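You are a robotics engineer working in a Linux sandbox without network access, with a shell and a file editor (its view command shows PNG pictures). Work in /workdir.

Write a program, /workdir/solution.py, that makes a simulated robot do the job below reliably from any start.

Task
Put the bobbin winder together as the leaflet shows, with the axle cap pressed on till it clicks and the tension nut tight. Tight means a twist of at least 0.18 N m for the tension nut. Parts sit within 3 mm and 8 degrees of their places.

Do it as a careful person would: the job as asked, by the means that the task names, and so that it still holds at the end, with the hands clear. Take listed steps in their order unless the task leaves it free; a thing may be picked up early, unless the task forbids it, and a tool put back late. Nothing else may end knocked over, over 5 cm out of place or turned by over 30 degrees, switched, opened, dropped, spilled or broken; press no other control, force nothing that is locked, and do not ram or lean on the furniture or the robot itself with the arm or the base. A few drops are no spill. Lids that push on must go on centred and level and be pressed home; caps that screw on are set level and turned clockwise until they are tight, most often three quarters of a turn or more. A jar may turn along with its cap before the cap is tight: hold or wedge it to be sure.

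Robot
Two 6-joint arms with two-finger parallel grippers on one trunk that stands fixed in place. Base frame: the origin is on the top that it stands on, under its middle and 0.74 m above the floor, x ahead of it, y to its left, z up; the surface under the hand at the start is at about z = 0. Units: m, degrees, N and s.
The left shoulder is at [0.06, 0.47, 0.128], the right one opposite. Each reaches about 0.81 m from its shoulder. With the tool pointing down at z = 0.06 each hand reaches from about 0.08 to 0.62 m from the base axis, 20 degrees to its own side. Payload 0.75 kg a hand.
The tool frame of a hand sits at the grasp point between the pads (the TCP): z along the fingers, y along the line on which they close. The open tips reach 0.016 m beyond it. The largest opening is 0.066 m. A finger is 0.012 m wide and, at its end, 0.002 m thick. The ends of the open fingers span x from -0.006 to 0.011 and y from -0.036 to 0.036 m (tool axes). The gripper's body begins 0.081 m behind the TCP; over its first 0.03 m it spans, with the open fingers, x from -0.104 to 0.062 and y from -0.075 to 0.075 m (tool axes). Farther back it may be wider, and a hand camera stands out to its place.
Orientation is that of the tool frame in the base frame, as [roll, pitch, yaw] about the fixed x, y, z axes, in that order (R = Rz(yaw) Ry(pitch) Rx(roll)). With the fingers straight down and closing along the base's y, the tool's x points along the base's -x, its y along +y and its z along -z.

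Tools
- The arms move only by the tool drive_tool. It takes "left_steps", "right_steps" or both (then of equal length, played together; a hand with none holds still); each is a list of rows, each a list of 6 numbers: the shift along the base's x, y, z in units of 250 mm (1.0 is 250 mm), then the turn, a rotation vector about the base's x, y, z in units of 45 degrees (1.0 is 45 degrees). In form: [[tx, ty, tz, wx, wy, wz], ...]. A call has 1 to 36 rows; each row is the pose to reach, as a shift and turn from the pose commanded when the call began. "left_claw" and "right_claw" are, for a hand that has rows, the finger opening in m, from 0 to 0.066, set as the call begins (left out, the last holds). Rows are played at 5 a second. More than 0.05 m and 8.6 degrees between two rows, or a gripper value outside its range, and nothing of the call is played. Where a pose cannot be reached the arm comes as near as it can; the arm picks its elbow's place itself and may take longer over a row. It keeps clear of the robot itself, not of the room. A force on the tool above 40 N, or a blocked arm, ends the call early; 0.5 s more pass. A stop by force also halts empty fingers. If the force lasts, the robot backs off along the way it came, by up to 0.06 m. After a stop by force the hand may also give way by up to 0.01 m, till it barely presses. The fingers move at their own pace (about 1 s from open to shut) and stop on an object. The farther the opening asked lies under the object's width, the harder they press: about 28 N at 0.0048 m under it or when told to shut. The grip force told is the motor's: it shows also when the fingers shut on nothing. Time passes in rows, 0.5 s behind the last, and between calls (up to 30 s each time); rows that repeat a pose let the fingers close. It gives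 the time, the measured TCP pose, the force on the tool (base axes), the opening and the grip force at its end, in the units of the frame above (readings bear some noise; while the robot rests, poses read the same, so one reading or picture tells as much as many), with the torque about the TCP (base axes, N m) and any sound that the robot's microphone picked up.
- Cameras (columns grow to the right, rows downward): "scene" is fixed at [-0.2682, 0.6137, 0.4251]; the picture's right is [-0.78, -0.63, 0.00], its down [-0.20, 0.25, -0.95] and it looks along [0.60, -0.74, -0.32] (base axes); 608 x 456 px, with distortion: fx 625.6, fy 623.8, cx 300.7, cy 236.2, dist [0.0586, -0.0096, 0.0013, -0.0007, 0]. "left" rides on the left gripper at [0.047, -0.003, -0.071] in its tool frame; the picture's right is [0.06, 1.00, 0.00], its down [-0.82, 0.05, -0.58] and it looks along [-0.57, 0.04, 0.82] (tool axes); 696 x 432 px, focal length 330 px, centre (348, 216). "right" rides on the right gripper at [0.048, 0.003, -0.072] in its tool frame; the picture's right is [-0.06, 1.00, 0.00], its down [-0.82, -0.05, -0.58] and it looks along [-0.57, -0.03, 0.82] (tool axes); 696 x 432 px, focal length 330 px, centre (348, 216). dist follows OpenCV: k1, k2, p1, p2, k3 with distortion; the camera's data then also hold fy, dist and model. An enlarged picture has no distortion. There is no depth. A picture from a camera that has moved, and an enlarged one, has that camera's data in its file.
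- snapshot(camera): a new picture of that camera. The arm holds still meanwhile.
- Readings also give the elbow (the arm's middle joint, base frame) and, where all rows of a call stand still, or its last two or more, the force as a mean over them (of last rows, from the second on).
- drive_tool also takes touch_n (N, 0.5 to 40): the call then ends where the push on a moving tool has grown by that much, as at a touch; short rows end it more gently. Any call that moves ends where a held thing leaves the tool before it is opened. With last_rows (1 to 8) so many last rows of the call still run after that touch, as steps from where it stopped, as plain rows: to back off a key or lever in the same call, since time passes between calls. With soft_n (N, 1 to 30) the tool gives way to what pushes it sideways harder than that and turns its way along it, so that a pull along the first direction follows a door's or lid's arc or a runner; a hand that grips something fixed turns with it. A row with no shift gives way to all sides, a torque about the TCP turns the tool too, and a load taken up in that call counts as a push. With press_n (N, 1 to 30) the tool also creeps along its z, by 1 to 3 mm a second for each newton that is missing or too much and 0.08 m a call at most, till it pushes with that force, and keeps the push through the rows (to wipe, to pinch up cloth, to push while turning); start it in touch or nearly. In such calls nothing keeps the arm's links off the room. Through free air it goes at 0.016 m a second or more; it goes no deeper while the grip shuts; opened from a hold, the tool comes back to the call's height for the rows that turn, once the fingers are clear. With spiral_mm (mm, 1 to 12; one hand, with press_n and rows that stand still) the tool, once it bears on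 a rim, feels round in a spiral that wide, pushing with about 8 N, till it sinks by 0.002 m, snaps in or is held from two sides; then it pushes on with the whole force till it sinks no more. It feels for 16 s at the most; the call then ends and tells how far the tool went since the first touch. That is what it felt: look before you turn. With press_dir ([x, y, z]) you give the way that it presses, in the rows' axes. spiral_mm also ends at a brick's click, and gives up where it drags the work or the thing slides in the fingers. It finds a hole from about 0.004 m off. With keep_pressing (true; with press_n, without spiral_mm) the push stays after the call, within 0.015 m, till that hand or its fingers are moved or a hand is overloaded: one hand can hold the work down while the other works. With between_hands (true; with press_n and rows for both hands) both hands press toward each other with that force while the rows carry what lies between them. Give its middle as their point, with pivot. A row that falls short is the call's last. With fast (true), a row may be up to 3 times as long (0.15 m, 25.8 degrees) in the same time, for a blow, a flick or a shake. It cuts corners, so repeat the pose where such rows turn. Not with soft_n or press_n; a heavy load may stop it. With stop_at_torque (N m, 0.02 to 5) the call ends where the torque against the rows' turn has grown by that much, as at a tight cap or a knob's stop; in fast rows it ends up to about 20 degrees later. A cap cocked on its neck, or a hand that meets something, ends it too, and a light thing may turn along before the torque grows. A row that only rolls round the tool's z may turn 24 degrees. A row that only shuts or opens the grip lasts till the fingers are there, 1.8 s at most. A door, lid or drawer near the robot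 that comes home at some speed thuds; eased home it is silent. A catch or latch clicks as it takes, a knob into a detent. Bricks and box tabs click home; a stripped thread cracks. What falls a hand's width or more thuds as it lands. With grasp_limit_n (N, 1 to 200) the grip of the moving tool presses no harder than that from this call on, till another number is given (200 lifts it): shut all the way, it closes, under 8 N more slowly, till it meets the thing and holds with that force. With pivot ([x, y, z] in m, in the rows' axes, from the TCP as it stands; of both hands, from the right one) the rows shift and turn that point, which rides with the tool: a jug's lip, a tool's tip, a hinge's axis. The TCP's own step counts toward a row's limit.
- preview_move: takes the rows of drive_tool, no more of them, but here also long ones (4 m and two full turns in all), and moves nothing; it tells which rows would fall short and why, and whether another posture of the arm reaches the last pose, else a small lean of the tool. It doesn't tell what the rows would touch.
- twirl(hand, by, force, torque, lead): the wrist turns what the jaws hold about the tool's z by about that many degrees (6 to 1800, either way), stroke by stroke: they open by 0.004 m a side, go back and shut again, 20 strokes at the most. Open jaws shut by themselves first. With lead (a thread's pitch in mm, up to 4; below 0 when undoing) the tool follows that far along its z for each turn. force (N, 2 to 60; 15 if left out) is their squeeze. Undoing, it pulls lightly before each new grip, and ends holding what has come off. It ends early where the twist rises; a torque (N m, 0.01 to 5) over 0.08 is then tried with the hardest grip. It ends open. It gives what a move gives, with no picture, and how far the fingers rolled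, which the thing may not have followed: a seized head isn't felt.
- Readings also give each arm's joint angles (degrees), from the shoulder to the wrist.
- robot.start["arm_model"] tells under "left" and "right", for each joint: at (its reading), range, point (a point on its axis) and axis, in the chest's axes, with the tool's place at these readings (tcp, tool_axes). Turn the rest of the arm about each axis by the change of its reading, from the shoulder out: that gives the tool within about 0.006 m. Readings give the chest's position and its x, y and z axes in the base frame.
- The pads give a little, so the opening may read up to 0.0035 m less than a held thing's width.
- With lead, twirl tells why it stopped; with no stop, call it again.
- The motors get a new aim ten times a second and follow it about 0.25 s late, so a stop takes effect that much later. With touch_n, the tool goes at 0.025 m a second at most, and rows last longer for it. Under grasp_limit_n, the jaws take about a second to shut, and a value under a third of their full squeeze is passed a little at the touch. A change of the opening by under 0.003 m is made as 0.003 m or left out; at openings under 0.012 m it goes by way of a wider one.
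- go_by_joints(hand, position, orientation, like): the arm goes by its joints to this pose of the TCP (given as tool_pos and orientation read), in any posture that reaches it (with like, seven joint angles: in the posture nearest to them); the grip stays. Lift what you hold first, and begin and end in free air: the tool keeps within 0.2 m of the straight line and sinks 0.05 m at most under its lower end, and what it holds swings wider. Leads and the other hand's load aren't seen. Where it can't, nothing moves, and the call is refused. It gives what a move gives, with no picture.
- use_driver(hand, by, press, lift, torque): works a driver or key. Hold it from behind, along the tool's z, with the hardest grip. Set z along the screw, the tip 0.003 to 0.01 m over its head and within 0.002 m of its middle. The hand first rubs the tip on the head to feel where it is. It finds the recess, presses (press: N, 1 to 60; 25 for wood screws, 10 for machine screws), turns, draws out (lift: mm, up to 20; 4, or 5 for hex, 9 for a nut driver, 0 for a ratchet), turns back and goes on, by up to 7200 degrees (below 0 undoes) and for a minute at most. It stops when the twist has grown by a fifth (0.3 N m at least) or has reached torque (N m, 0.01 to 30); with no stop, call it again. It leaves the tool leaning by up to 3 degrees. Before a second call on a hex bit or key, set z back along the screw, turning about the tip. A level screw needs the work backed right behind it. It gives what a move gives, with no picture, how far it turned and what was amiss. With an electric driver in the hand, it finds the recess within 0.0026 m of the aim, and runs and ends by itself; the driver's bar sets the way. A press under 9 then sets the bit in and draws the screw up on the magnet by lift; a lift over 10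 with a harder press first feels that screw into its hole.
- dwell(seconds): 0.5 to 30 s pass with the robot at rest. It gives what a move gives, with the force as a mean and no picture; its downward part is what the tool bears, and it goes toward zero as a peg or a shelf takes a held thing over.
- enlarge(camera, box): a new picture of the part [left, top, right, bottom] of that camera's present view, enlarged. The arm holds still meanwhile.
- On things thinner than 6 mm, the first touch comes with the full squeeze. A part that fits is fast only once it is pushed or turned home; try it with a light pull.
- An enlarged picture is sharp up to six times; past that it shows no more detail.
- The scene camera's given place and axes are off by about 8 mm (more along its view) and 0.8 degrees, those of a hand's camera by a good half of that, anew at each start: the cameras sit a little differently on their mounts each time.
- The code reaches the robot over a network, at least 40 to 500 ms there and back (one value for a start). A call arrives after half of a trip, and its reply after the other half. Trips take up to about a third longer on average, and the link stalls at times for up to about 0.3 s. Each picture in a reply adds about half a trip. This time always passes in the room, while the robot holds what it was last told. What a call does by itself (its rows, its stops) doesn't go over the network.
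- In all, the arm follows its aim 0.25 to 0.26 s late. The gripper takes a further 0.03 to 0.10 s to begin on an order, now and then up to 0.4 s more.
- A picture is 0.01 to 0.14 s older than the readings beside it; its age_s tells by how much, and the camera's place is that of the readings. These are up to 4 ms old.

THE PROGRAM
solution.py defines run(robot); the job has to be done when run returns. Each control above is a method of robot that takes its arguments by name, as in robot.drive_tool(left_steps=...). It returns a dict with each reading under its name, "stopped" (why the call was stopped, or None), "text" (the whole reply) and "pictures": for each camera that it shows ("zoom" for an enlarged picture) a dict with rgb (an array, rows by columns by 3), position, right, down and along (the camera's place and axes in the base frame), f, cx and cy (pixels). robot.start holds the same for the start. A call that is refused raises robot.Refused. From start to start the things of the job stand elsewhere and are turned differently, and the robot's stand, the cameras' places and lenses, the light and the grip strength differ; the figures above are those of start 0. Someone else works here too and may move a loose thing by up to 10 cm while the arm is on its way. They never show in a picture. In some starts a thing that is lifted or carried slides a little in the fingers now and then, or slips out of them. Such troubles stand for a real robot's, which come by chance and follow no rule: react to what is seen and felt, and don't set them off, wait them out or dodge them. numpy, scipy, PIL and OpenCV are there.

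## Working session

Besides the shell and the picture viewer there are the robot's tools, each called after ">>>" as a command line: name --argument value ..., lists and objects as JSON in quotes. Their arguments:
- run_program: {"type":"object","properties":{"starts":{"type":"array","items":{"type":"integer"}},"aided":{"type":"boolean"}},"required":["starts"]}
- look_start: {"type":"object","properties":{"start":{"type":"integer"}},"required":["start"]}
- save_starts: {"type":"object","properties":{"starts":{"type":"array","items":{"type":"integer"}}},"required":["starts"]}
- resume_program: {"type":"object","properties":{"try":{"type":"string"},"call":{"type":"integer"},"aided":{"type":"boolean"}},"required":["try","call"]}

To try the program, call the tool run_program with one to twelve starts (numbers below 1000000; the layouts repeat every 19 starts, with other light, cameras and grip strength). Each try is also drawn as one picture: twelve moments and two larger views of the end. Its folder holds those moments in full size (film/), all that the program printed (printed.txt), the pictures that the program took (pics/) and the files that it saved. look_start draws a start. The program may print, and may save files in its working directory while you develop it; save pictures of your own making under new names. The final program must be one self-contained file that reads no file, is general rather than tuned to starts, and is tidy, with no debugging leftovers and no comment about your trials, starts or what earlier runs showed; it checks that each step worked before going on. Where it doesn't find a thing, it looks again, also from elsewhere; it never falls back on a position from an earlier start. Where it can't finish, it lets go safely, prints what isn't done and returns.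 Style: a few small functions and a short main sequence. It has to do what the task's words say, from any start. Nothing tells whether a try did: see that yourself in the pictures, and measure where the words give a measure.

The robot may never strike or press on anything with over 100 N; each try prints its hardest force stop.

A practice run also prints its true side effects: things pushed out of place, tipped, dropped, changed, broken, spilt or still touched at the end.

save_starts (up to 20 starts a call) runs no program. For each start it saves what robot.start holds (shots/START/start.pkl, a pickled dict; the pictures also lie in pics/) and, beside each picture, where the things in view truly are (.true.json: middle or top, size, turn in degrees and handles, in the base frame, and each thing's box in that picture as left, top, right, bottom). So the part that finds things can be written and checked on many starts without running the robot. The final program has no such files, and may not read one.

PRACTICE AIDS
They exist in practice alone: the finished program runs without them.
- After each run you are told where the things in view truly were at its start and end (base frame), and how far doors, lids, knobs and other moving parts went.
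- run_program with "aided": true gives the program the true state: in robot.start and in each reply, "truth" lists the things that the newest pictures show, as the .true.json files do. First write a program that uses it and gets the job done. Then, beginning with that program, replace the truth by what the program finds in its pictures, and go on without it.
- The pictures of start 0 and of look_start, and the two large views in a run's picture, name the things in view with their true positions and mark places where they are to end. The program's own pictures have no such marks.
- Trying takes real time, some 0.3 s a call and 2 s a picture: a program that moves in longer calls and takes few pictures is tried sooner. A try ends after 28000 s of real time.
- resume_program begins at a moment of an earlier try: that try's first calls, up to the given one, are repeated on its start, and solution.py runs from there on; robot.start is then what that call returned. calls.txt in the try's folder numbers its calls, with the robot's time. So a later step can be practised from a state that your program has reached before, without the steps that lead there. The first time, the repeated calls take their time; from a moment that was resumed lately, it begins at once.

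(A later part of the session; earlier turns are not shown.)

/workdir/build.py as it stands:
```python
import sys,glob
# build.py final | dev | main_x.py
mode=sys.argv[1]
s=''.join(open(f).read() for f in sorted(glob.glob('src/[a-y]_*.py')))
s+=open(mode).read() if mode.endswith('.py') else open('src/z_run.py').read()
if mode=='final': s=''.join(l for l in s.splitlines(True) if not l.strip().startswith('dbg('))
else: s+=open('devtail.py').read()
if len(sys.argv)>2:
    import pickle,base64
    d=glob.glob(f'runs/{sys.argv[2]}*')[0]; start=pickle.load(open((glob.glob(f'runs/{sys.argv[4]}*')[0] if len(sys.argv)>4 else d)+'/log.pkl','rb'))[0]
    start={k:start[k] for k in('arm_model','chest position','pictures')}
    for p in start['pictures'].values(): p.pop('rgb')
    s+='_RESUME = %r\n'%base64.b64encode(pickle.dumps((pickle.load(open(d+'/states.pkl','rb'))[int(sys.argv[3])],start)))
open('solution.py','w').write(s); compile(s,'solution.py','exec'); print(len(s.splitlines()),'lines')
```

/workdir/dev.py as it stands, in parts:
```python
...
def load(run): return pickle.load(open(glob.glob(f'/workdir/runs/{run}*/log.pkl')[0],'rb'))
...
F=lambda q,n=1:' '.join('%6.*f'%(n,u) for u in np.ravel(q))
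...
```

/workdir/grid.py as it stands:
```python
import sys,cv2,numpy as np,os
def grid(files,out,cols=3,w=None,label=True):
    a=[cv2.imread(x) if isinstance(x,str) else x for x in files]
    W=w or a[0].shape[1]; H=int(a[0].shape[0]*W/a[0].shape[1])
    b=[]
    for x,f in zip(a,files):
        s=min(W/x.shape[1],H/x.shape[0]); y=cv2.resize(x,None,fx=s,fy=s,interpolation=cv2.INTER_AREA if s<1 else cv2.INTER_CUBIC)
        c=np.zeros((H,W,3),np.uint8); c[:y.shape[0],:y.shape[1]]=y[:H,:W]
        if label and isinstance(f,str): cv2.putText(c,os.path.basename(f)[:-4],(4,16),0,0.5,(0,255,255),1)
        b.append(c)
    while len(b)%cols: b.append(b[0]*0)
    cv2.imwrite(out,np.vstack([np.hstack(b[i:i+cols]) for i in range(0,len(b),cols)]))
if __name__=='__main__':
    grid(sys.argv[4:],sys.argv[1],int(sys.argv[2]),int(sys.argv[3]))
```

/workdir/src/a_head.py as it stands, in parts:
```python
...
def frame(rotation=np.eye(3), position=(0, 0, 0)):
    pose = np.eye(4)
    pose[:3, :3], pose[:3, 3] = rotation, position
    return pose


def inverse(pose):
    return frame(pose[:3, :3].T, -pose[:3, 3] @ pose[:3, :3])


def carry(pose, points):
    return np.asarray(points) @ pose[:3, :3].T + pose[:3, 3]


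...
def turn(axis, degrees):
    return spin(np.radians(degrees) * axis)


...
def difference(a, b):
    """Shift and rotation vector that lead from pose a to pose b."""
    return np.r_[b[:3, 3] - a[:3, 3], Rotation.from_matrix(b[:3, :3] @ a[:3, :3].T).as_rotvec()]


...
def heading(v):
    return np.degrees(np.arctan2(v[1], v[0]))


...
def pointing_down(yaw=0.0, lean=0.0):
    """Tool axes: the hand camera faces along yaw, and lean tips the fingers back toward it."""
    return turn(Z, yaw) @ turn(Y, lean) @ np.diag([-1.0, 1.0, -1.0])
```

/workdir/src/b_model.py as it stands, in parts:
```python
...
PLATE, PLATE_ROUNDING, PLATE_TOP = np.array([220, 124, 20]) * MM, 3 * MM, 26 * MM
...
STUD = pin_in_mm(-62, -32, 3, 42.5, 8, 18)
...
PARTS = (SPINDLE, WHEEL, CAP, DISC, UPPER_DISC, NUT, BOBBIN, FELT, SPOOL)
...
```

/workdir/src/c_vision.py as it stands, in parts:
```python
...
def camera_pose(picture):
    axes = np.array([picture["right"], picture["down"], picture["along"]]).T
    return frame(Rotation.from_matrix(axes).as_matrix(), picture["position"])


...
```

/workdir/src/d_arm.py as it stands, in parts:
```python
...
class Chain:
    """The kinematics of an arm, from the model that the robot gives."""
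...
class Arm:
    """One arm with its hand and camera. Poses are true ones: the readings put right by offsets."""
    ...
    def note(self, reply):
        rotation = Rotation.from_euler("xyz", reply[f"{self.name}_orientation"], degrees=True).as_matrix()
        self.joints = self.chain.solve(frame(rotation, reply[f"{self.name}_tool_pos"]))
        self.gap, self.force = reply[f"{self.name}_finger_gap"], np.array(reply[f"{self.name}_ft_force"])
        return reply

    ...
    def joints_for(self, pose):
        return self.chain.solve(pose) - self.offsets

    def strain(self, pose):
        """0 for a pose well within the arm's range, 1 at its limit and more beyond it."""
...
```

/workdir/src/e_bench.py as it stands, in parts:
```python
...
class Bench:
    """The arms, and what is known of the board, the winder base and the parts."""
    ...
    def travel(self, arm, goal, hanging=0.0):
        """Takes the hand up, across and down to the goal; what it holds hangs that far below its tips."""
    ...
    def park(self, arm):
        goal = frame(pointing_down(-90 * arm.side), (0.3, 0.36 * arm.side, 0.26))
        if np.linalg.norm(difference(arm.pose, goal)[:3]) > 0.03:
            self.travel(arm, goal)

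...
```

View /workdir/runs/024_start17/film.png

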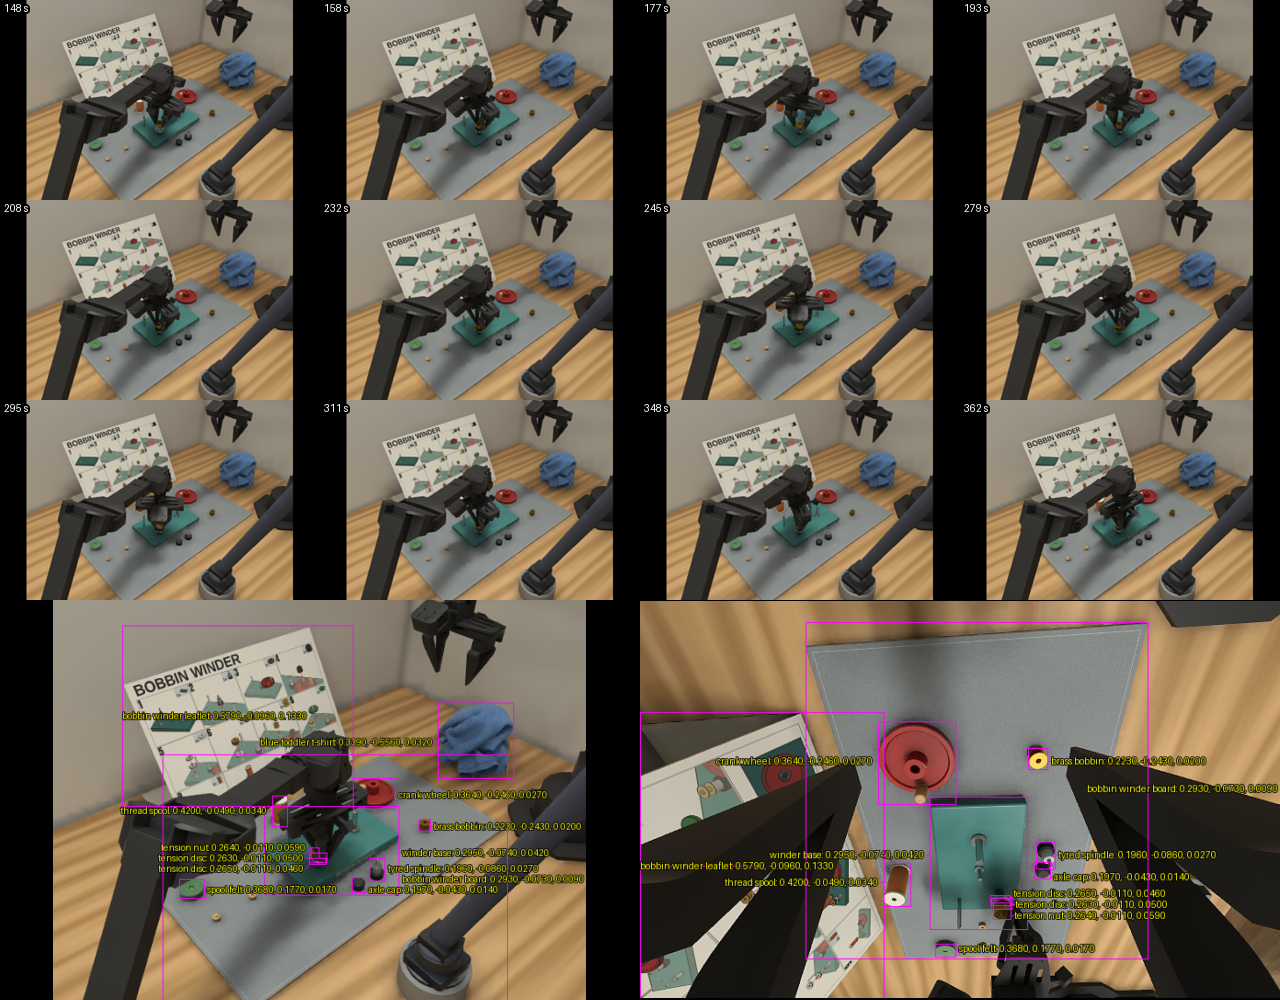

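```bash
cd /workdir
cat cover3.py | head -50; ls shots/0/pics; python3 - <<'EOF'
import json
print(json.load(open('/workdir/shots/0/pics/000_scene.true.json')))
EOF
```

```text
exec(open('cover.py').read().split("    C=[]")[0])
C=[]
for x,y,z,yaw,lean in itertools.product(np.arange(.2,.46,.02),(-.2,),(.28,.31),(180,),range(-20,41,5)):
    T=frame(pointing_down(yaw,lean),(x,y,z)); q=a.chain.solve(T); d=np.degrees(q); el=carry(a.chain.link(q,2),a.chain.elbow)
    if d[0]>72 or d[4]>116 or abs(d[5])>160 or el[1]<-.485 or np.linalg.norm(carry(T,a.chain.wrist_in_tool)-a.chain.shoulder)>.56: continue
    v=View(a.lens,T@a.mount); v.__dict__['blind']=blind
    r=P-v.eye; ok=v.shows(P)&(np.linalg.norm(r,axis=1)<.52)&(-unit(r)[:,2]>np.cos(np.radians(45)))
    C.append(((round(x,2),round(y,2),z,yaw,lean),ok,d))
M=np.array([c[1] for c in C]); rng=np.random.default_rng(0)
for n in (3,4):
    best=[]
    sc=lambda c:(c>0).mean(-1)+.05*(c>1).mean(-1)
    for t in range(40):
        S=list(rng.integers(len(C),size=n))
        for it in range(3*n):
            k=it%n; rest=M[S[:k]+S[k+1:]].sum(0); S[k]=int(sc(M+rest).argmax())
        best.append((sc(M[S].sum(0)).round(3),M[S].any(0).mean().round(3),tuple(sorted(S))))
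    for b,c,S in sorted(set(best))[::-1][:3]: print(n,b,c,[tuple(map(float,C[i][0])) for i in S])
000_left.json
000_left.png
000_left.true.json
000_right.json
000_right.png
000_right.true.json
000_scene.json
000_scene.png
000_scene.true.json
{'time_s': 0.0, 'things': [{'name': 'winder base', 'centre': [0.233, -0.012, 0.042], 'size': [0.22, 0.125, 0.072], 'yaw': 132.0, 'tilt': 0, 'foot_top_z': [0.006, 0.078], 'box': [251, 270, 351, 379]}, {'name': 'crank wheel', 'centre': [0.364, -0.224, 0.027], 'size': [0.09, 0.09, 0.042], 'yaw': -129.0, 'tilt': 0, 'foot_top_z': [0.006, 0.048], 'box': [289, 250, 339, 283]}, {'name': 'tyred spindle', 'centre': [0.268, -0.295, 0.027], 'size': [0.025, 0.025, 0.041], 'yaw': 55.0, 'tilt': 0, 'foot_top_z': [0.006, 0.047], 'box': [374, 253, 388, 277]}, {'name': 'brass bobbin', 'centre': [0.219, -0.2, 0.02], 'size': [0.02, 0.019, 0.012], 'yaw': -89.0, 'tilt': 0, 'foot_top_z': [0.014, 0.026], 'box': [370, 285, 383, 296]}, {'name': 'tension disc', 'centre': [0.28, 0.221, 0.016], 'size': [0.03, 0.029, 0.004], 'yaw': -89.0, 'tilt': 0, 'foot_top_z': [0.014, 0.018], 'box': [127, 384, 155, 401]}, {'name': 'tension disc', 'centre': [0.281, 0.151, 0.016], 'size': [0.03, 0.029, 0.004], 'yaw': -89.0, 'tilt': 0, 'foot_top_z': [0.014, 0.018], 'box': [173, 360, 198, 375]}, {'name': 'spool felt', 'centre': [0.355, 0.223, 0.017], 'size': [0.04, 0.038, 0.005], 'yaw': -89.0, 'tilt': 0, 'foot_top_z': [0.014, 0.019], 'box': [84, 362, 119, 382]}, {'name': 'thread spool', 'centre': [0.401, 0.022, 0.034], 'size': [0.031, 0.029, 0.056], 'yaw': -130.0, 'tilt': 0, 'foot_top_z': [0.006, 0.062], 'box': [185, 277, 208, 319]}, {'name': 'axle cap', 'centre': [0.129, -0.238, 0.014], 'size': [0.022, 0.022, 0.016], 'yaw': 19.0, 'tilt': 0, 'foot_top_z': [0.006, 0.022], 'box': [430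, 295, 445, 308]}, {'name': 'tension nut', 'centre': [0.388, 0.303, 0.008], 'size': [0.026, 0.026, 0.015], 'yaw': 83.0, 'tilt': 0, 'foot_top_z': [0.0, 0.015]}, {'name': 'bobbin winder board', 'centre': [0.285, -0.029, 0.009], 'size': [0.6, 0.33, 0.018], 'yaw': -89.0, 'tilt': 0, 'foot_top_z': [0.0, 0.018], 'box': [69, 249, 455, 477]}, {'name': 'bobbin winder leaflet', 'centre': [0.578, -0.042, 0.133], 'size': [0.42, 0.193, 0.265], 'yaw': -88.0, 'tilt': 0, 'foot_top_z': [0.0, 0.265], 'box': [3, 119, 272, 338]}, {'name': 'blue toddler t-shirt', 'centre': [0.339, -0.506, 0.032], 'corners': [[0.24, -0.471, 0.002], [0.41, -0.606, 0.004], [0.44, -0.557, 0.004], [0.292, -0.389, 0.008]], 'top_z': 0.111, 'own_corners': [[0.418, -0.501, 0.001], [0.346, -0.51, 0.001], [0.29, -0.408, 0.001], [0.394, -0.583, 0.001]], 'lies_open': 0.2, 'neck': [0.255, -0.483, 0.005], 'box': [364, 188, 445, 259]}]}
```

```bash
cd /workdir && cat > lay.py <<'EOF'
from dev import *
import json
NAMES=dict(zip(('tyred spindle', 'crank wheel', 'axle cap', 'tension disc', 'tension disc2', 'tension nut', 'brass bobbin', 'spool felt', 'thread spool'),PARTS))
def layout(n):
    st=pickle.load(open(f'shots/{n}/start.pkl','rb')); T={}
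    for c in ('scene','left','right'):
        th=json.load(open(f'shots/{n}/pics/000_{c}.true.json'))['things']
        for t in th:
            if t['name']=='bobbin winder board': T[t['name']]=t
        for t in th: T[t['name']+('2' if t['name']=='tension disc' and t['centre'][1]-T['bobbin winder board']['centre'][1]>.21 else '')]=t
    b=Bench.__new__(Bench); b.arms=[]
    for name in('left','right'):
        a=Arm.__new__(Arm); a.name=name; a.side=1 if name=='left' else -1
        a.chain=Chain(st['arm_model'][name],frame(position=st['chest position'])); a.offsets=np.zeros(6); a.lag=np.zeros(6); a.note(st)
        a.lens=st['pictures'][name]; a.mount=a.told_mount=inverse(a.pose)@camera_pose(a.lens); b.arms.append(a)
    t=T['winder base']; R=turn(Z,t['yaw']); b.base=frame(R,(*t['centre'][:2],PLATE_TOP))
    t=T['bobbin winder board']; b.board=frame(turn(Z,t['yaw']+90),(*t['centre'][:2],0))
    b.loose={p:frame(turn(Z,T[k]['yaw']),(*T[k]['centre'][:2],T[k]['foot_top_z'][0])) for k,p in NAMES.items() if k in T}; b.fitted=[]
    return b,T
if __name__=='__main__':
  for n in range(19):
    b,T=layout(n); stud=carry(b.base,STUD.foot+0.046*Z)
    def st(p): return [a.strain(frame(pointing_down(90*a.side*-1),p)) for a in b.arms]
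    sh=[(np.hypot(x,y),x,y) for x in np.arange(-.08,.081,.005) for y in np.arange(-.08,.081,.005) if min(st(stud+[x,y,0]))<.6]
    print(n,len(b.loose),'base',F(b.base[:2,3]*1e3,0),F(heading(b.base[:3,0]),0),'stud',F(stud[:2]*1e3,0),'strain',F(st(stud),2),'shift',F(np.array(min(sh))*1e3,0))
EOF
python3 lay.py
```

```text
0 9 base    233    -12    132 stud    298    -37 strain   0.67   0.00 shift      0      0      0
1 8 base    242    -22    -90 stud    210     40 strain   0.29   0.76 shift      0      0      0
2 9 base    283   -104   -179 stud    344    -71 strain   2.33   0.00 shift      0      0      0
3 9 base    292    -22    -90 stud    260     40 strain   0.00   0.28 shift      0      0      0
4 9 base    242     28    -90 stud    210     90 strain   0.00   1.32 shift      0      0      0
5 9 base    297   -107    177 stud    361    -78 strain   2.79   0.00 shift      0      0      0
6 9 base    243    -56    -90 stud    211      6 strain   0.50   0.57 shift      0      0      0
7 9 base    292    -72    -90 stud    260    -10 strain   0.00   0.00 shift      0      0      0
8 9 base    213     19    180 stud    275     51 strain   0.00   0.80 shift      0      0      0Traceback (most recent call last):
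  File "/workdir/lay.py", line 22, in <module>
    b,T=layout(n); stud=carry(b.base,STUD.foot+0.046*Z)
        ~~~~~~^^^
  File "/workdir/lay.py", line 10, in layout
    for t in th: T[t['name']+('2' if t['name']=='tension disc' and t['centre'][1]-T['bobbin winder board']['centre'][1]>.21 else '')]=t
                                                                                  ~^^^^^^^^^^^^^^^^^^^^^^^
KeyError: 'bobbin winder board'
```

```bash
cd /workdir && python3 - <<'EOF'
s=open('lay.py').read()
s=s.replace("""        for t in th: T[t['name']+('2' if t['name']=='tension disc' and t['centre'][1]-T['bobbin winder board']['centre'][1]>.21 else '')]=t
""","""        for t in th:
            if t['name']=='tension disc': D[round(t['centre'][1],2)]=t
            else: T[t['name']]=t
    D=[D[k] for k in sorted(D)]; T['tension disc']=D[0]; T['tension disc2']=D[-1]
    if 'bobbin winder board' not in T: T['bobbin winder board']=dict(yaw=-90,centre=[D[0]['centre'][0],D[0]['centre'][1]-.18])
""").replace("; T={}","; T={}; D={}")
open('lay.py','w').write(s)
EOF
python3 lay.py | tail -10
```

```text
9 9 base    256     64     18 stud    207     14 strain   0.52   0.69 shift      0      0      0
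10 9 base    205     15    -24 stud    135     11 strain   1.95   2.02 shift     67     65     15
11 9 base    242     28    -90 stud    210     90 strain   0.00   1.31 shift      0      0      0
12 9 base    311     35    164 stud    379     49 strain   0.00   2.26 shift      0      0      0
13 9 base    232     -2    179 stud    295     29 strain   0.00   0.39 shift      0      0      0
14 9 base    415     42     83 stud    439    -23 strain   2.69   1.52 shift     29    -15    -25
15 9 base    258     64    168 stud    325     82 strain   0.00   2.39 shift      0      0      0
16 7 base    284    -18      4 stud    224    -54 strain   0.60   0.00 shift      0      0      0
17 9 base    292    -72    -90 stud    260    -10 strain   0.00   0.00 shift      0      0      0
18 9 base    292     28    -90 stud    260     90 strain   0.00   1.79 shift      0      0      0
```

```bash
cd /workdir && grep -il "short\|clear of" runs/*/printed.txt; for f in runs/002*/printed.txt runs/003*/printed.txt; do echo $f; cut -c1-330 $f | grep -i "short\|clear\|posture" | head -24; done; python3 -c "
import pickle
st=pickle.load(open('shots/0/start.pkl','rb')); print(st['arm_model']['left'])"
```

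```text
runs/005_start10/printed.txt
runs/007_start8/printed.txt
runs/016_start3/printed.txt
runs/017_start3/printed.txt
runs/019_start17/printed.txt
runs/022_start17/printed.txt
runs/002*/printed.txt
runs/003_start10/printed.txt
{'at': [53.96, 28.69, 0.0, 46.33, 0.07, 106.45, 53.42], 'range': [[-175.0, 175.0], [-104.0, 70.0], [0.0, 0.0], [2.0, 178.0], [-175.0, 175.0], [-105.0, 126.0], [-175.0, 175.0]], 'point': [[0.06, 0.47, -0.048], [0.06, 0.47, 0.0], [0.06, 0.47, 0.0], [0.1755, 0.3113, 0.2346], [0.2892, 0.1551, 0.2863], [0.346, 0.077, 0.3121], [0.3443, 0.0791, 0.2074]], 'axis': [[0.0, 0.0, -1.0], [0.8086, 0.5884, 0.0], [0.0, 0.0, 0.0], [0.8086, 0.5884, 0.0], [-0.5684, 0.7811, -0.2584], [0.8088, 0.5881, -0.0012], [0.016, -0.02, 0.9997]], 'slides': [False, False, False, False, False, False, False], 'tcp': [0.3429, 0.081, 0.1125], 'tool_axes': [[-0.9998, 0.0087, 0.0154], [0.009, 0.9998, 0.0199], [-0.0152, 0.02, -0.9997]]}cut: 'runs/002*/printed.txt': No such file or directory
```

```bash
cd /workdir && for f in runs/005*/printed.txt runs/007*/printed.txt; do echo $f; cut -c1-400 $f | grep -i "short\|clear\|posture" | head -12; done
cat > main_t.py <<'EOF'
def run(robot):
    bench = Bench(robot)
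    arm = bench.arms[0]
    bench.park(bench.arms[1])
    bench.travel(arm, frame(pointing_down(0), (0.22, 0.05, 0.16)))
    for yaw in (0, 90, -90):
        for x, y in ((0.2, 0.01), (0.18, 0.01), (0.165, 0.01), (0.15, 0.01), (0.135, 0.01), (0.12, 0.01), (0.135, 0.06), (0.135, 0.1)):
            goal = frame(pointing_down(yaw), (x, y, 0.072))
            row = difference(arm.command, goal) / np.repeat([0.25, np.pi / 4], 3)
            r = robot.preview_move(left_steps=[row.tolist()])
            print(yaw, x, y, F(np.degrees(arm.joints_for(goal))), r['text'][:300].replace('\n', ' | '))
EOF
python3 build.py main_t.py
```

```text
runs/005_start10/printed.txt
[0.082, -0.215, 0.02] 0 right hand would fall short: row 2, 3 (row 2: the arm would meet the robot's body; short by 0.047 m and 0.0 degrees; no clear posture reaches the last pose from here; it does with the tool turned by [0.0, 15.0, 0.0] degrees about the base axes) 0.29
[0.082, -0.215, 0.02] -45 right hand would fall short: row 2, 3 (row 2: the arm would meet the robot's body; short by 0.051 m and 0.0 degrees; no clear posture reaches the last pose from here; it does with the tool turned by [0.0, 15.0, 0.0] degrees about the base axes) 0.32
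[0.082, -0.215, 0.02] -90 right hand would fall short: row 2, 3 (row 2: the arm would meet the robot's body; short by 0.051 m and 0.0 degrees; no clear posture reaches the last pose from here; it does with the tool turned by [0.0, 15.0, 0.0] degrees about the base axes) 0.63
[0.082, -0.215, 0.02] 45 right hand would fall short: row 2, 3 (row 2: the arm would meet the robot's body; short by 0.044 m and 0.0 degrees; no clear posture reaches the last pose from here; it does with the tool turned by [0.0, 15.0, 0.0] degrees about the base axes) 0.29
[0.082, -0.215, 0.02] 90 right hand would fall short: row 2, 3 (row 2: the arm would meet the robot's body; short by 0.041 m and 0.0 degrees; no clear posture reaches the last pose from here; it does with the tool turned by [0.0, 15.0, 0.0] degrees about the base axes) 0.33
[0.082, -0.215, 0.02] 135 right hand would fall short: row 2, 3 (row 2: the arm would meet the robot's body; short by 0.04 m and 0.0 degrees; no clear posture reaches the last pose from here; it does with the tool turned by [0.0, 15.0, 0.0] degrees about the base axes) 0.36
[0.082, -0.215, 0.02] -135 right hand would fall short: row 1, 2, 3 (row 1: joint 6 at its end (1 is at the shoulder); short by 0.002 m and 15.0 degrees; no clear posture reaches the last pose from here; it does with the tool turned by [11.0, 11.0, 0.0] degrees about the base axes) 0.29
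[0.045, -0.09, 0.02] 0 right hand would fall short: row 2, 3 (row 2: the arm would meet the robot's body; short by 0.114 m and 0.0 degrees; no clear posture reaches the last pose from here) 0.28
[0.045, -0.09, 0.02] -45 right hand would fall short: row 2, 3 (row 2: the arm would meet the robot's body; short by 0.118 m and 0.0 degrees; no clear posture reaches the last pose from here) 0.37
[0.045, -0.09, 0.02] -90 right hand would fall short: row 2, 3 (row 2: the arm would meet the robot's body; short by 0.117 m and 0.0 degrees; no clear posture reaches the last pose from here) 0.37
[0.045, -0.09, 0.02] 45 right hand would fall short: row 2, 3 (row 2: the arm would meet the robot's body; short by 0.11 m and 0.0 degrees; no clear posture reaches the last pose from here) 0.34
[0.045, -0.09, 0.02] 90 right hand would fall short: row 2, 3 (row 2: the arm would meet the robot's body; short by 0.105 m and 0.0 degrees; no clear posture reaches the last pose from here) 0.44
runs/007_start8/printed.txt
right 0.25 right hand would fall short: row 12,13,14,15,16,17,18,19,20,21,22,23,24,25,26,27,28,29,30,31,32,33,34,35,36 (row 12: the arm would meet the robot's body; short by 0.004 m and 0.0 degrees; no clear posture reaches the last pose from here)
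right 0.35 right hand would fall short: row 12,13,14,15,16,17,18,19,20,21,22,23,24,25,26,27,28,29,30,31,32,33,34,35,36 (row 12: the arm would meet the robot's body; short by 0.004 m and 0.0 degrees; no clear posture reaches the last pose from here)
right 0.45 right hand would fall short: row 12,13,14,15,16,17,18,19,20,21,22,23,24,25,26,27,28,29,30,31,32,33,34,35,36 (row 12: the arm would meet the robot's body; short by 0.005 m and 0.0 degrees; no clear posture reaches the last pose from here)
right 80 l short: row 1 (row 1: the arm would meet the robot's body; short by 0.023 m and 0.0 degrees; no clear posture reaches the last pose from here; it does with the tool turned by [-11.0, 11.0, 0.0] degrees about the base axes)
right 90 l short: row 1 (row 1: the arm would meet the robot's body; short by 0.074 m and 0.0 degrees; no clear posture reaches the last pose from here; it does with the tool turned by [0.0, 30.0, 0.0] degrees about the base axes)
right 100 l short: row 1 (row 1: the arm would meet the robot's body; short by 0.12 m and 0.0 degrees; no clear posture reaches the last pose from here)
right 110 l short: row 1 (row 1: the arm would meet the robot's body; short by 0.16 m and 0.0 degrees; no clear posture reaches the last pose from here)
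right 130 l short: row 1 (row 1: the arm would meet the robot's body; short by 0.231 m and 0.0 degrees; no clear posture reaches the last pose from here)
left 0.25 left hand would fall short: row 13,14,15,16,17,18,19,20,21,22,23,24,25,26,27,28,29,30,31,32,33,34,35,36 (row 13: the arm would meet the robot's body; short by 0.007 m and 0.0 degrees; no clear posture reaches the last pose from here)
left 0.35 left hand would fall short: row 12,13,14,15,16,17,18,19,20,21,22,23,24,25,26,27,28,29,30,31,32,33,34,35,36 (row 12: the arm would meet the robot's body; short by 0.003 m and 0.0 degrees; no clear posture reaches the last pose from here)
left 0.45 left hand would fall short: row 12,13,14,15,16,17,18,19,20,21,22,23,24,25,26,27,28,29,30,31,32,33,34,35,36 (row 12: the arm would meet the robot's body; short by 0.004 m and 0.0 degrees; no clear posture reaches the last pose from here)
left 80  short: row 1 (row 1: the arm would meet the robot's body; short by 0.023 m and 0.0 degrees; no clear posture reaches the last pose from here; it does with the tool turned by [-11.0, 11.0, 0.0] degrees about the base axes)
1173 lines
```

>>> run_program --starts '[10]' --aided true

```text
start 10: the program ran to its end; ended at 13 s after 26 calls; force stops 0; side effects: none; picture: runs/025_start10/film.png
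truly, at the start (base frame, m): winder base middle [0.205, 0.015, 0.042], turned -24.0 degrees; crank wheel middle [0.33, -0.166, 0.027], turned -90.0 degrees; tyred spindle middle [0.158, -0.306, 0.027], turned 177.0 degrees; brass bobbin middle [0.172, -0.192, 0.02], turned -90.0 degrees; tension disc middle [0.242, 0.228, 0.016], turned -90.0 degrees; tension disc middle [0.242, 0.158, 0.016], turned -90.0 degrees; spool felt middle [0.317, 0.228, 0.017], turned -90.0 degrees; thread spool middle [0.383, 0.031, 0.034], turned 10.0 degrees; axle cap middle [0.082, -0.215, 0.014], turned -168.0 degrees; tension nut middle [0.183, 0.316, 0.008], turned 147.0 degrees; bobbin winder board middle [0.242, -0.022, 0.009], turned -90.0 degrees; bobbin winder leaflet middle [0.53, -0.002, 0.133], turned -88.0 degrees; blue toddler t-shirt middle [0.289, -0.506, 0.032], its own corners (two of the hem, then the upper outer ends) [[0.368, -0.502, 0.001], [0.296, -0.51, 0.001], [0.24, -0.408, 0.001], [0.344, -0.583, 0.001]], the middle of its top edge [0.205, -0.483, 0.005], 20% lying open
truly, at the end (base frame, m): winder base middle [0.205, 0.015, 0.042], turned -24.0 degrees; crank wheel middle [0.33, -0.166, 0.027], turned -90.0 degrees; tyred spindle middle [0.158, -0.306, 0.027], turned 177.0 degrees; brass bobbin middle [0.172, -0.192, 0.02], turned -90.0 degrees; tension disc middle [0.242, 0.228, 0.016], turned -90.0 degrees; tension disc middle [0.242, 0.158, 0.016], turned -90.0 degrees; spool felt middle [0.317, 0.228, 0.017], turned -90.0 degrees; thread spool middle [0.383, 0.031, 0.034], turned 10.0 degrees; axle cap middle [0.082, -0.215, 0.014], turned -168.0 degrees; tension nut middle [0.183, 0.316, 0.008], turned 147.0 degrees; bobbin winder board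 middle [0.242, -0.022, 0.009], turned -90.0 degrees; blue toddler t-shirt middle [0.289, -0.506, 0.032], its own corners (two of the hem, then the upper outer ends) [[0.368, -0.502, 0.001], [0.296, -0.51, 0.001], [0.24, -0.408, 0.001], [0.344, -0.583, 0.001]], the middle of its top edge [0.205, -0.483, 0.005], 20% lying open; bobbin winder leaflet middle [0.53, -0.002, 0.133], turned -88.0 degrees
with the tool turned by [0.0, 15.0, 0.0] degrees about the base axes)
90 0.135 0.06 79.6 16.9 97.9 0.0 65.1 169.6 left hand would fall short: row 1 (row 1: the arm would meet the robot's body; short by 0.032 m and 25.0 degrees; no clear posture reaches the last pose from here; it does with the tool turned by [-11.0, 11.0, 0.0] degrees about the base axes)
90 0.135 0.1 78.6 10.3 107.6 0.0 62.0 168.5 left hand would fall short: row 1 (row 1: the arm would meet the robot's body; short by 0.022 m and 16.0 degrees; no clear posture reaches the last pose from here; it does with the tool turned by [-11.0, 11.0, 0.0] degrees about the base axes)
-90 0.2 0.01 73.1 28.4 79.4 -0.0 72.2 -17.0 every row is in reach
-90 0.18 0.01 75.4 27.4 81.1 -0.0 71.5 -14.7 every row is in reach
-90 0.165 0.01 77.1 26.7 82.3 -0.0 71.1 -12.9 left hand would fall short: row 1 (row 1: the arm would meet the robot's body; short by 0.004 m and 3.0 degrees; no clear posture reaches the last pose from here; it does with the tool turned by [0.0, 15.0, 0.0] degrees about the base axes)
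-90 0.15 0.01 78.9 26.1 83.2 -0.0 70.7 -11.1 left hand would fall short: row 1 (row 1: the arm would meet the robot's body; short by 0.026 m and 20.0 degrees; no clear posture reaches the last pose from here; it does with the tool turned by [0.0, 15.0, 0.0] degrees about the base axes)
-90 0.135 0.01 80.7 25.6 84.0 -0.0 70.4 -9.3 left hand would fall short: row 1 (row 1: the arm would meet the robot's body; short by 0.043 m and 33.0 degrees; no clear posture reaches the last pose from here; it does with the tool turned by [0.0, 15.0, 0.0] degrees about the base axes)
-90 0.12 0.01 82.6 25.2 84.7 -0.0 70.1 -7.5 left hand would fall short: row 1 (row 1: the arm would meet the robot's body; short by 0.059 m and 40.0 degrees; no clear posture reaches the last pose from here; it does with the tool turned by [0.0, 15.0, 0.0] degrees about the base axes)
-90 0.135 0.06 79.6 17.0 97.9 -0.0 65.2 -10.4 left hand would fall short: row 1 (row 1: the arm would meet the robot's body; short by 0.03 m and 23.0 degrees; no clear posture reaches the last pose from here; it does with the tool turned by [0.0, 15.0, 0.0] degrees about the base axes)
-90 0.135 0.1 78.5 10.4 107.6 -0.0 62.1 -11.5 left hand would fall short: row 1 (row 1: the arm would meet the robot's body; short by 0.02 m and 14.0 degrees; no clear posture reaches the last pose from here; it does with the tool turned by [0.0, 15.0, 0.0] degrees about the base axes)
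```

```bash
cd /workdir && grep -l "snap" runs/*/printed.txt; grep -h -A22 "PLAN axle cap" runs/01[6-9]*/printed.txt | grep -v "^left\|^right\|^chest" | cut -c1-200 | head -70; python3 - <<'EOF'
from dev import *
for n in ('016','017','018','019'):
    st,log,tr=load(n)
    for i,(c,k,r) in enumerate(log,1):
        if 'heard' in r['text'] or r['stopped']: print(n,i,r.get('heard'),r['stopped'],r['clock'])
EOF
```

```text
runs/016_start3/printed.txt
  [83] PLAN axle cap right 30 0 0.2
  [86] measure axle cap moved 1.1 -2.0 -2.0 tilt 0.7 share 0.93 128
  [88] measure axle cap moved 0.3 -0.7 0.2 tilt 0.7 share 0.81 112
  [89] at grasp 0.2 -0.3 -0.3
  [90] gap 20.8
  [92] measure axle cap moved 0.9 -0.1 -0.1 tilt 0.6 share 0.98 93
  [92] in hand 1.6 -0.1 18.5 axis 1.0 -0.3 gap 20.8
  [94] measure axle cap moved -0.1 0.0 -0.1 tilt 2.0 share 0.96 91
  [94] in hand 1.6 -0.1 18.6 axis 1.0 -0.4 gap 20.8
  [96] base moved -0.1 0.5 0.5 -0.53 0.01 0.12 share 0.80 219 sd 0.05 0.08 0.15
  [98] over pin 0.0 -0.5 -0.5
  [99] lowered 0.7 -1.5 1.1 force 2.2 2.9 4.8
  [100]  None 35.6 2.5 2.8 11.3
  [101] clock: 148.6
016 101 snap None 148.6
016 147 None stopped in row 5 (left hand): the held thing left the tool; the commanded pose is now the measured one 205.0
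017 103 None the arm has no room for the strokes 176.7
017 105 None the arm has no room for the strokes 199.7
017 107 None the arm has no room for the strokes 228.9
018 10 None the grip shut on nothing 344.9
018 13 None the jaws are shut, and hold nothing 348.1
018 16 None the jaws are shut, and hold nothing 351.4
018 19 None the jaws are shut, and hold nothing 354.7
018 22 None the jaws are shut, and hold nothing 357.9
018 25 None the jaws are shut, and hold nothing 361.2
018 28 None the jaws are shut, and hold nothing 364.5
```

```bash
cd /workdir && python3 - <<'EOF'
from dev import *
st,log,tr=load('016')
for i in list(range(97,106))+list(range(140,149)):
    c,k,r=log[i-1]; h='right' if i<120 else 'left'
    print(i,c,F(np.array(r[h+'_tool_pos'])*1e3),F(r[h+'_ft_force']),r[h+'_finger_gap'],r.get('heard'),[(t['name'],t['centre'],t['foot_top_z'],t['tilt']) for t in r.get('truth',[]) if ('cap' if i<120 else 'disc') in t['name']], r['clock'])
EOF
sed -n '/PLAN second/,$p' runs/016_start3/printed.txt | head -20 | cut -c1-200
```

```text
97 drive_tool  292.7  -77.4   96.8    1.8    1.7    4.0 0.0208 None [('axle cap', [0.289, -0.071, 0.087], [0.079, 0.095], 1)] 143.5
98 drive_tool  294.7  -79.8   91.3   -0.1    0.4    2.8 0.0208 None [('axle cap', [0.291, -0.074, 0.081], [0.072, 0.089], 2)] 144.4
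99 drive_tool  295.4  -80.9   84.3    2.2    2.9    4.8 0.0208 None [('axle cap', [0.292, -0.074, 0.074], [0.066, 0.082], 1)] 145.8
100 drive_tool  295.5  -80.7   80.0    2.5    2.8   11.3 0.0208 None [('axle cap', [0.292, -0.074, 0.07], [0.062, 0.078], 1)] 147.2
101 drive_tool  295.9  -80.8   78.8   -0.3   -1.0   17.6 0.0208 snap [('axle cap', [0.292, -0.074, 0.069], [0.061, 0.077], 0)] 148.6
102 drive_tool  296.5  -80.6   76.9   -0.6   -3.8   21.5 0.0208 None [('axle cap', [0.292, -0.074, 0.069], [0.061, 0.077], 0)] 150.6
103 drive_tool  296.4  -80.4   76.5    8.3   11.5    1.5 0.0203 None [('axle cap', [0.292, -0.074, 0.069], [0.061, 0.077], 0)] 151.6
104 drive_tool  295.1  -82.7   74.5    4.0    4.9    0.0 0.0312 None [('axle cap', [0.292, -0.074, 0.069], [0.061, 0.077], 0)] 152.8
105 drive_tool  294.5  -80.7  124.0    0.4    0.0   -5.5 0.0312 None [('axle cap', [0.292, -0.074, 0.069], [0.061, 0.077], 0)] 154.6
  [135] PLAN second tension disc left 45 0 0.0
  [138] measure second tension disc moved 0.5 -0.2 -1.4 tilt 0.4 share 0.84 168
  [140] measure second tension disc moved -0.2 0.1 0.1 tilt 0.5 share 0.89 177
  [143] at grasp 0.7 -0.2 1.0
  [144] gap 28.5
  [146] measure second tension disc moved -1.2 0.7 -1.9 tilt 0.7 share 0.81 129
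  [146] in hand 4.0 -0.0 16.3 axis -0.9 0.1 gap 28.5
Traceback (most recent call last):
  File "solution.py", line 1150, in run
    try: _run(_Robot(robot))
         ~~~~^^^^^^^^^^^^^^^
  File "solution.py", line 1107, in run
    fit_on(bench, part)
    ~~~~~~^^^^^^^^^^^^^
  File "solution.py", line 1072, in fit_on
    at = slip_on(bench, arm, part, take(bench, part, plan))
  File "solution.py", line 1046, in slip_on
    bench.travel(arm, arm.within_reach(at(top + 0.07)), hanging(part, held))
    ~~~~~~~~~~~~^^^^^^^^^^^^^^^^^^^^^^^^^^^^^^^^^^^^^^^^^^^^^^^^^^^^^^^^^^^^
  File "solution.py", line 786, in travelTraceback (most recent call last):
  File "<stdin>", line 5, in <module>
KeyError: 'left_tool_pos'
```

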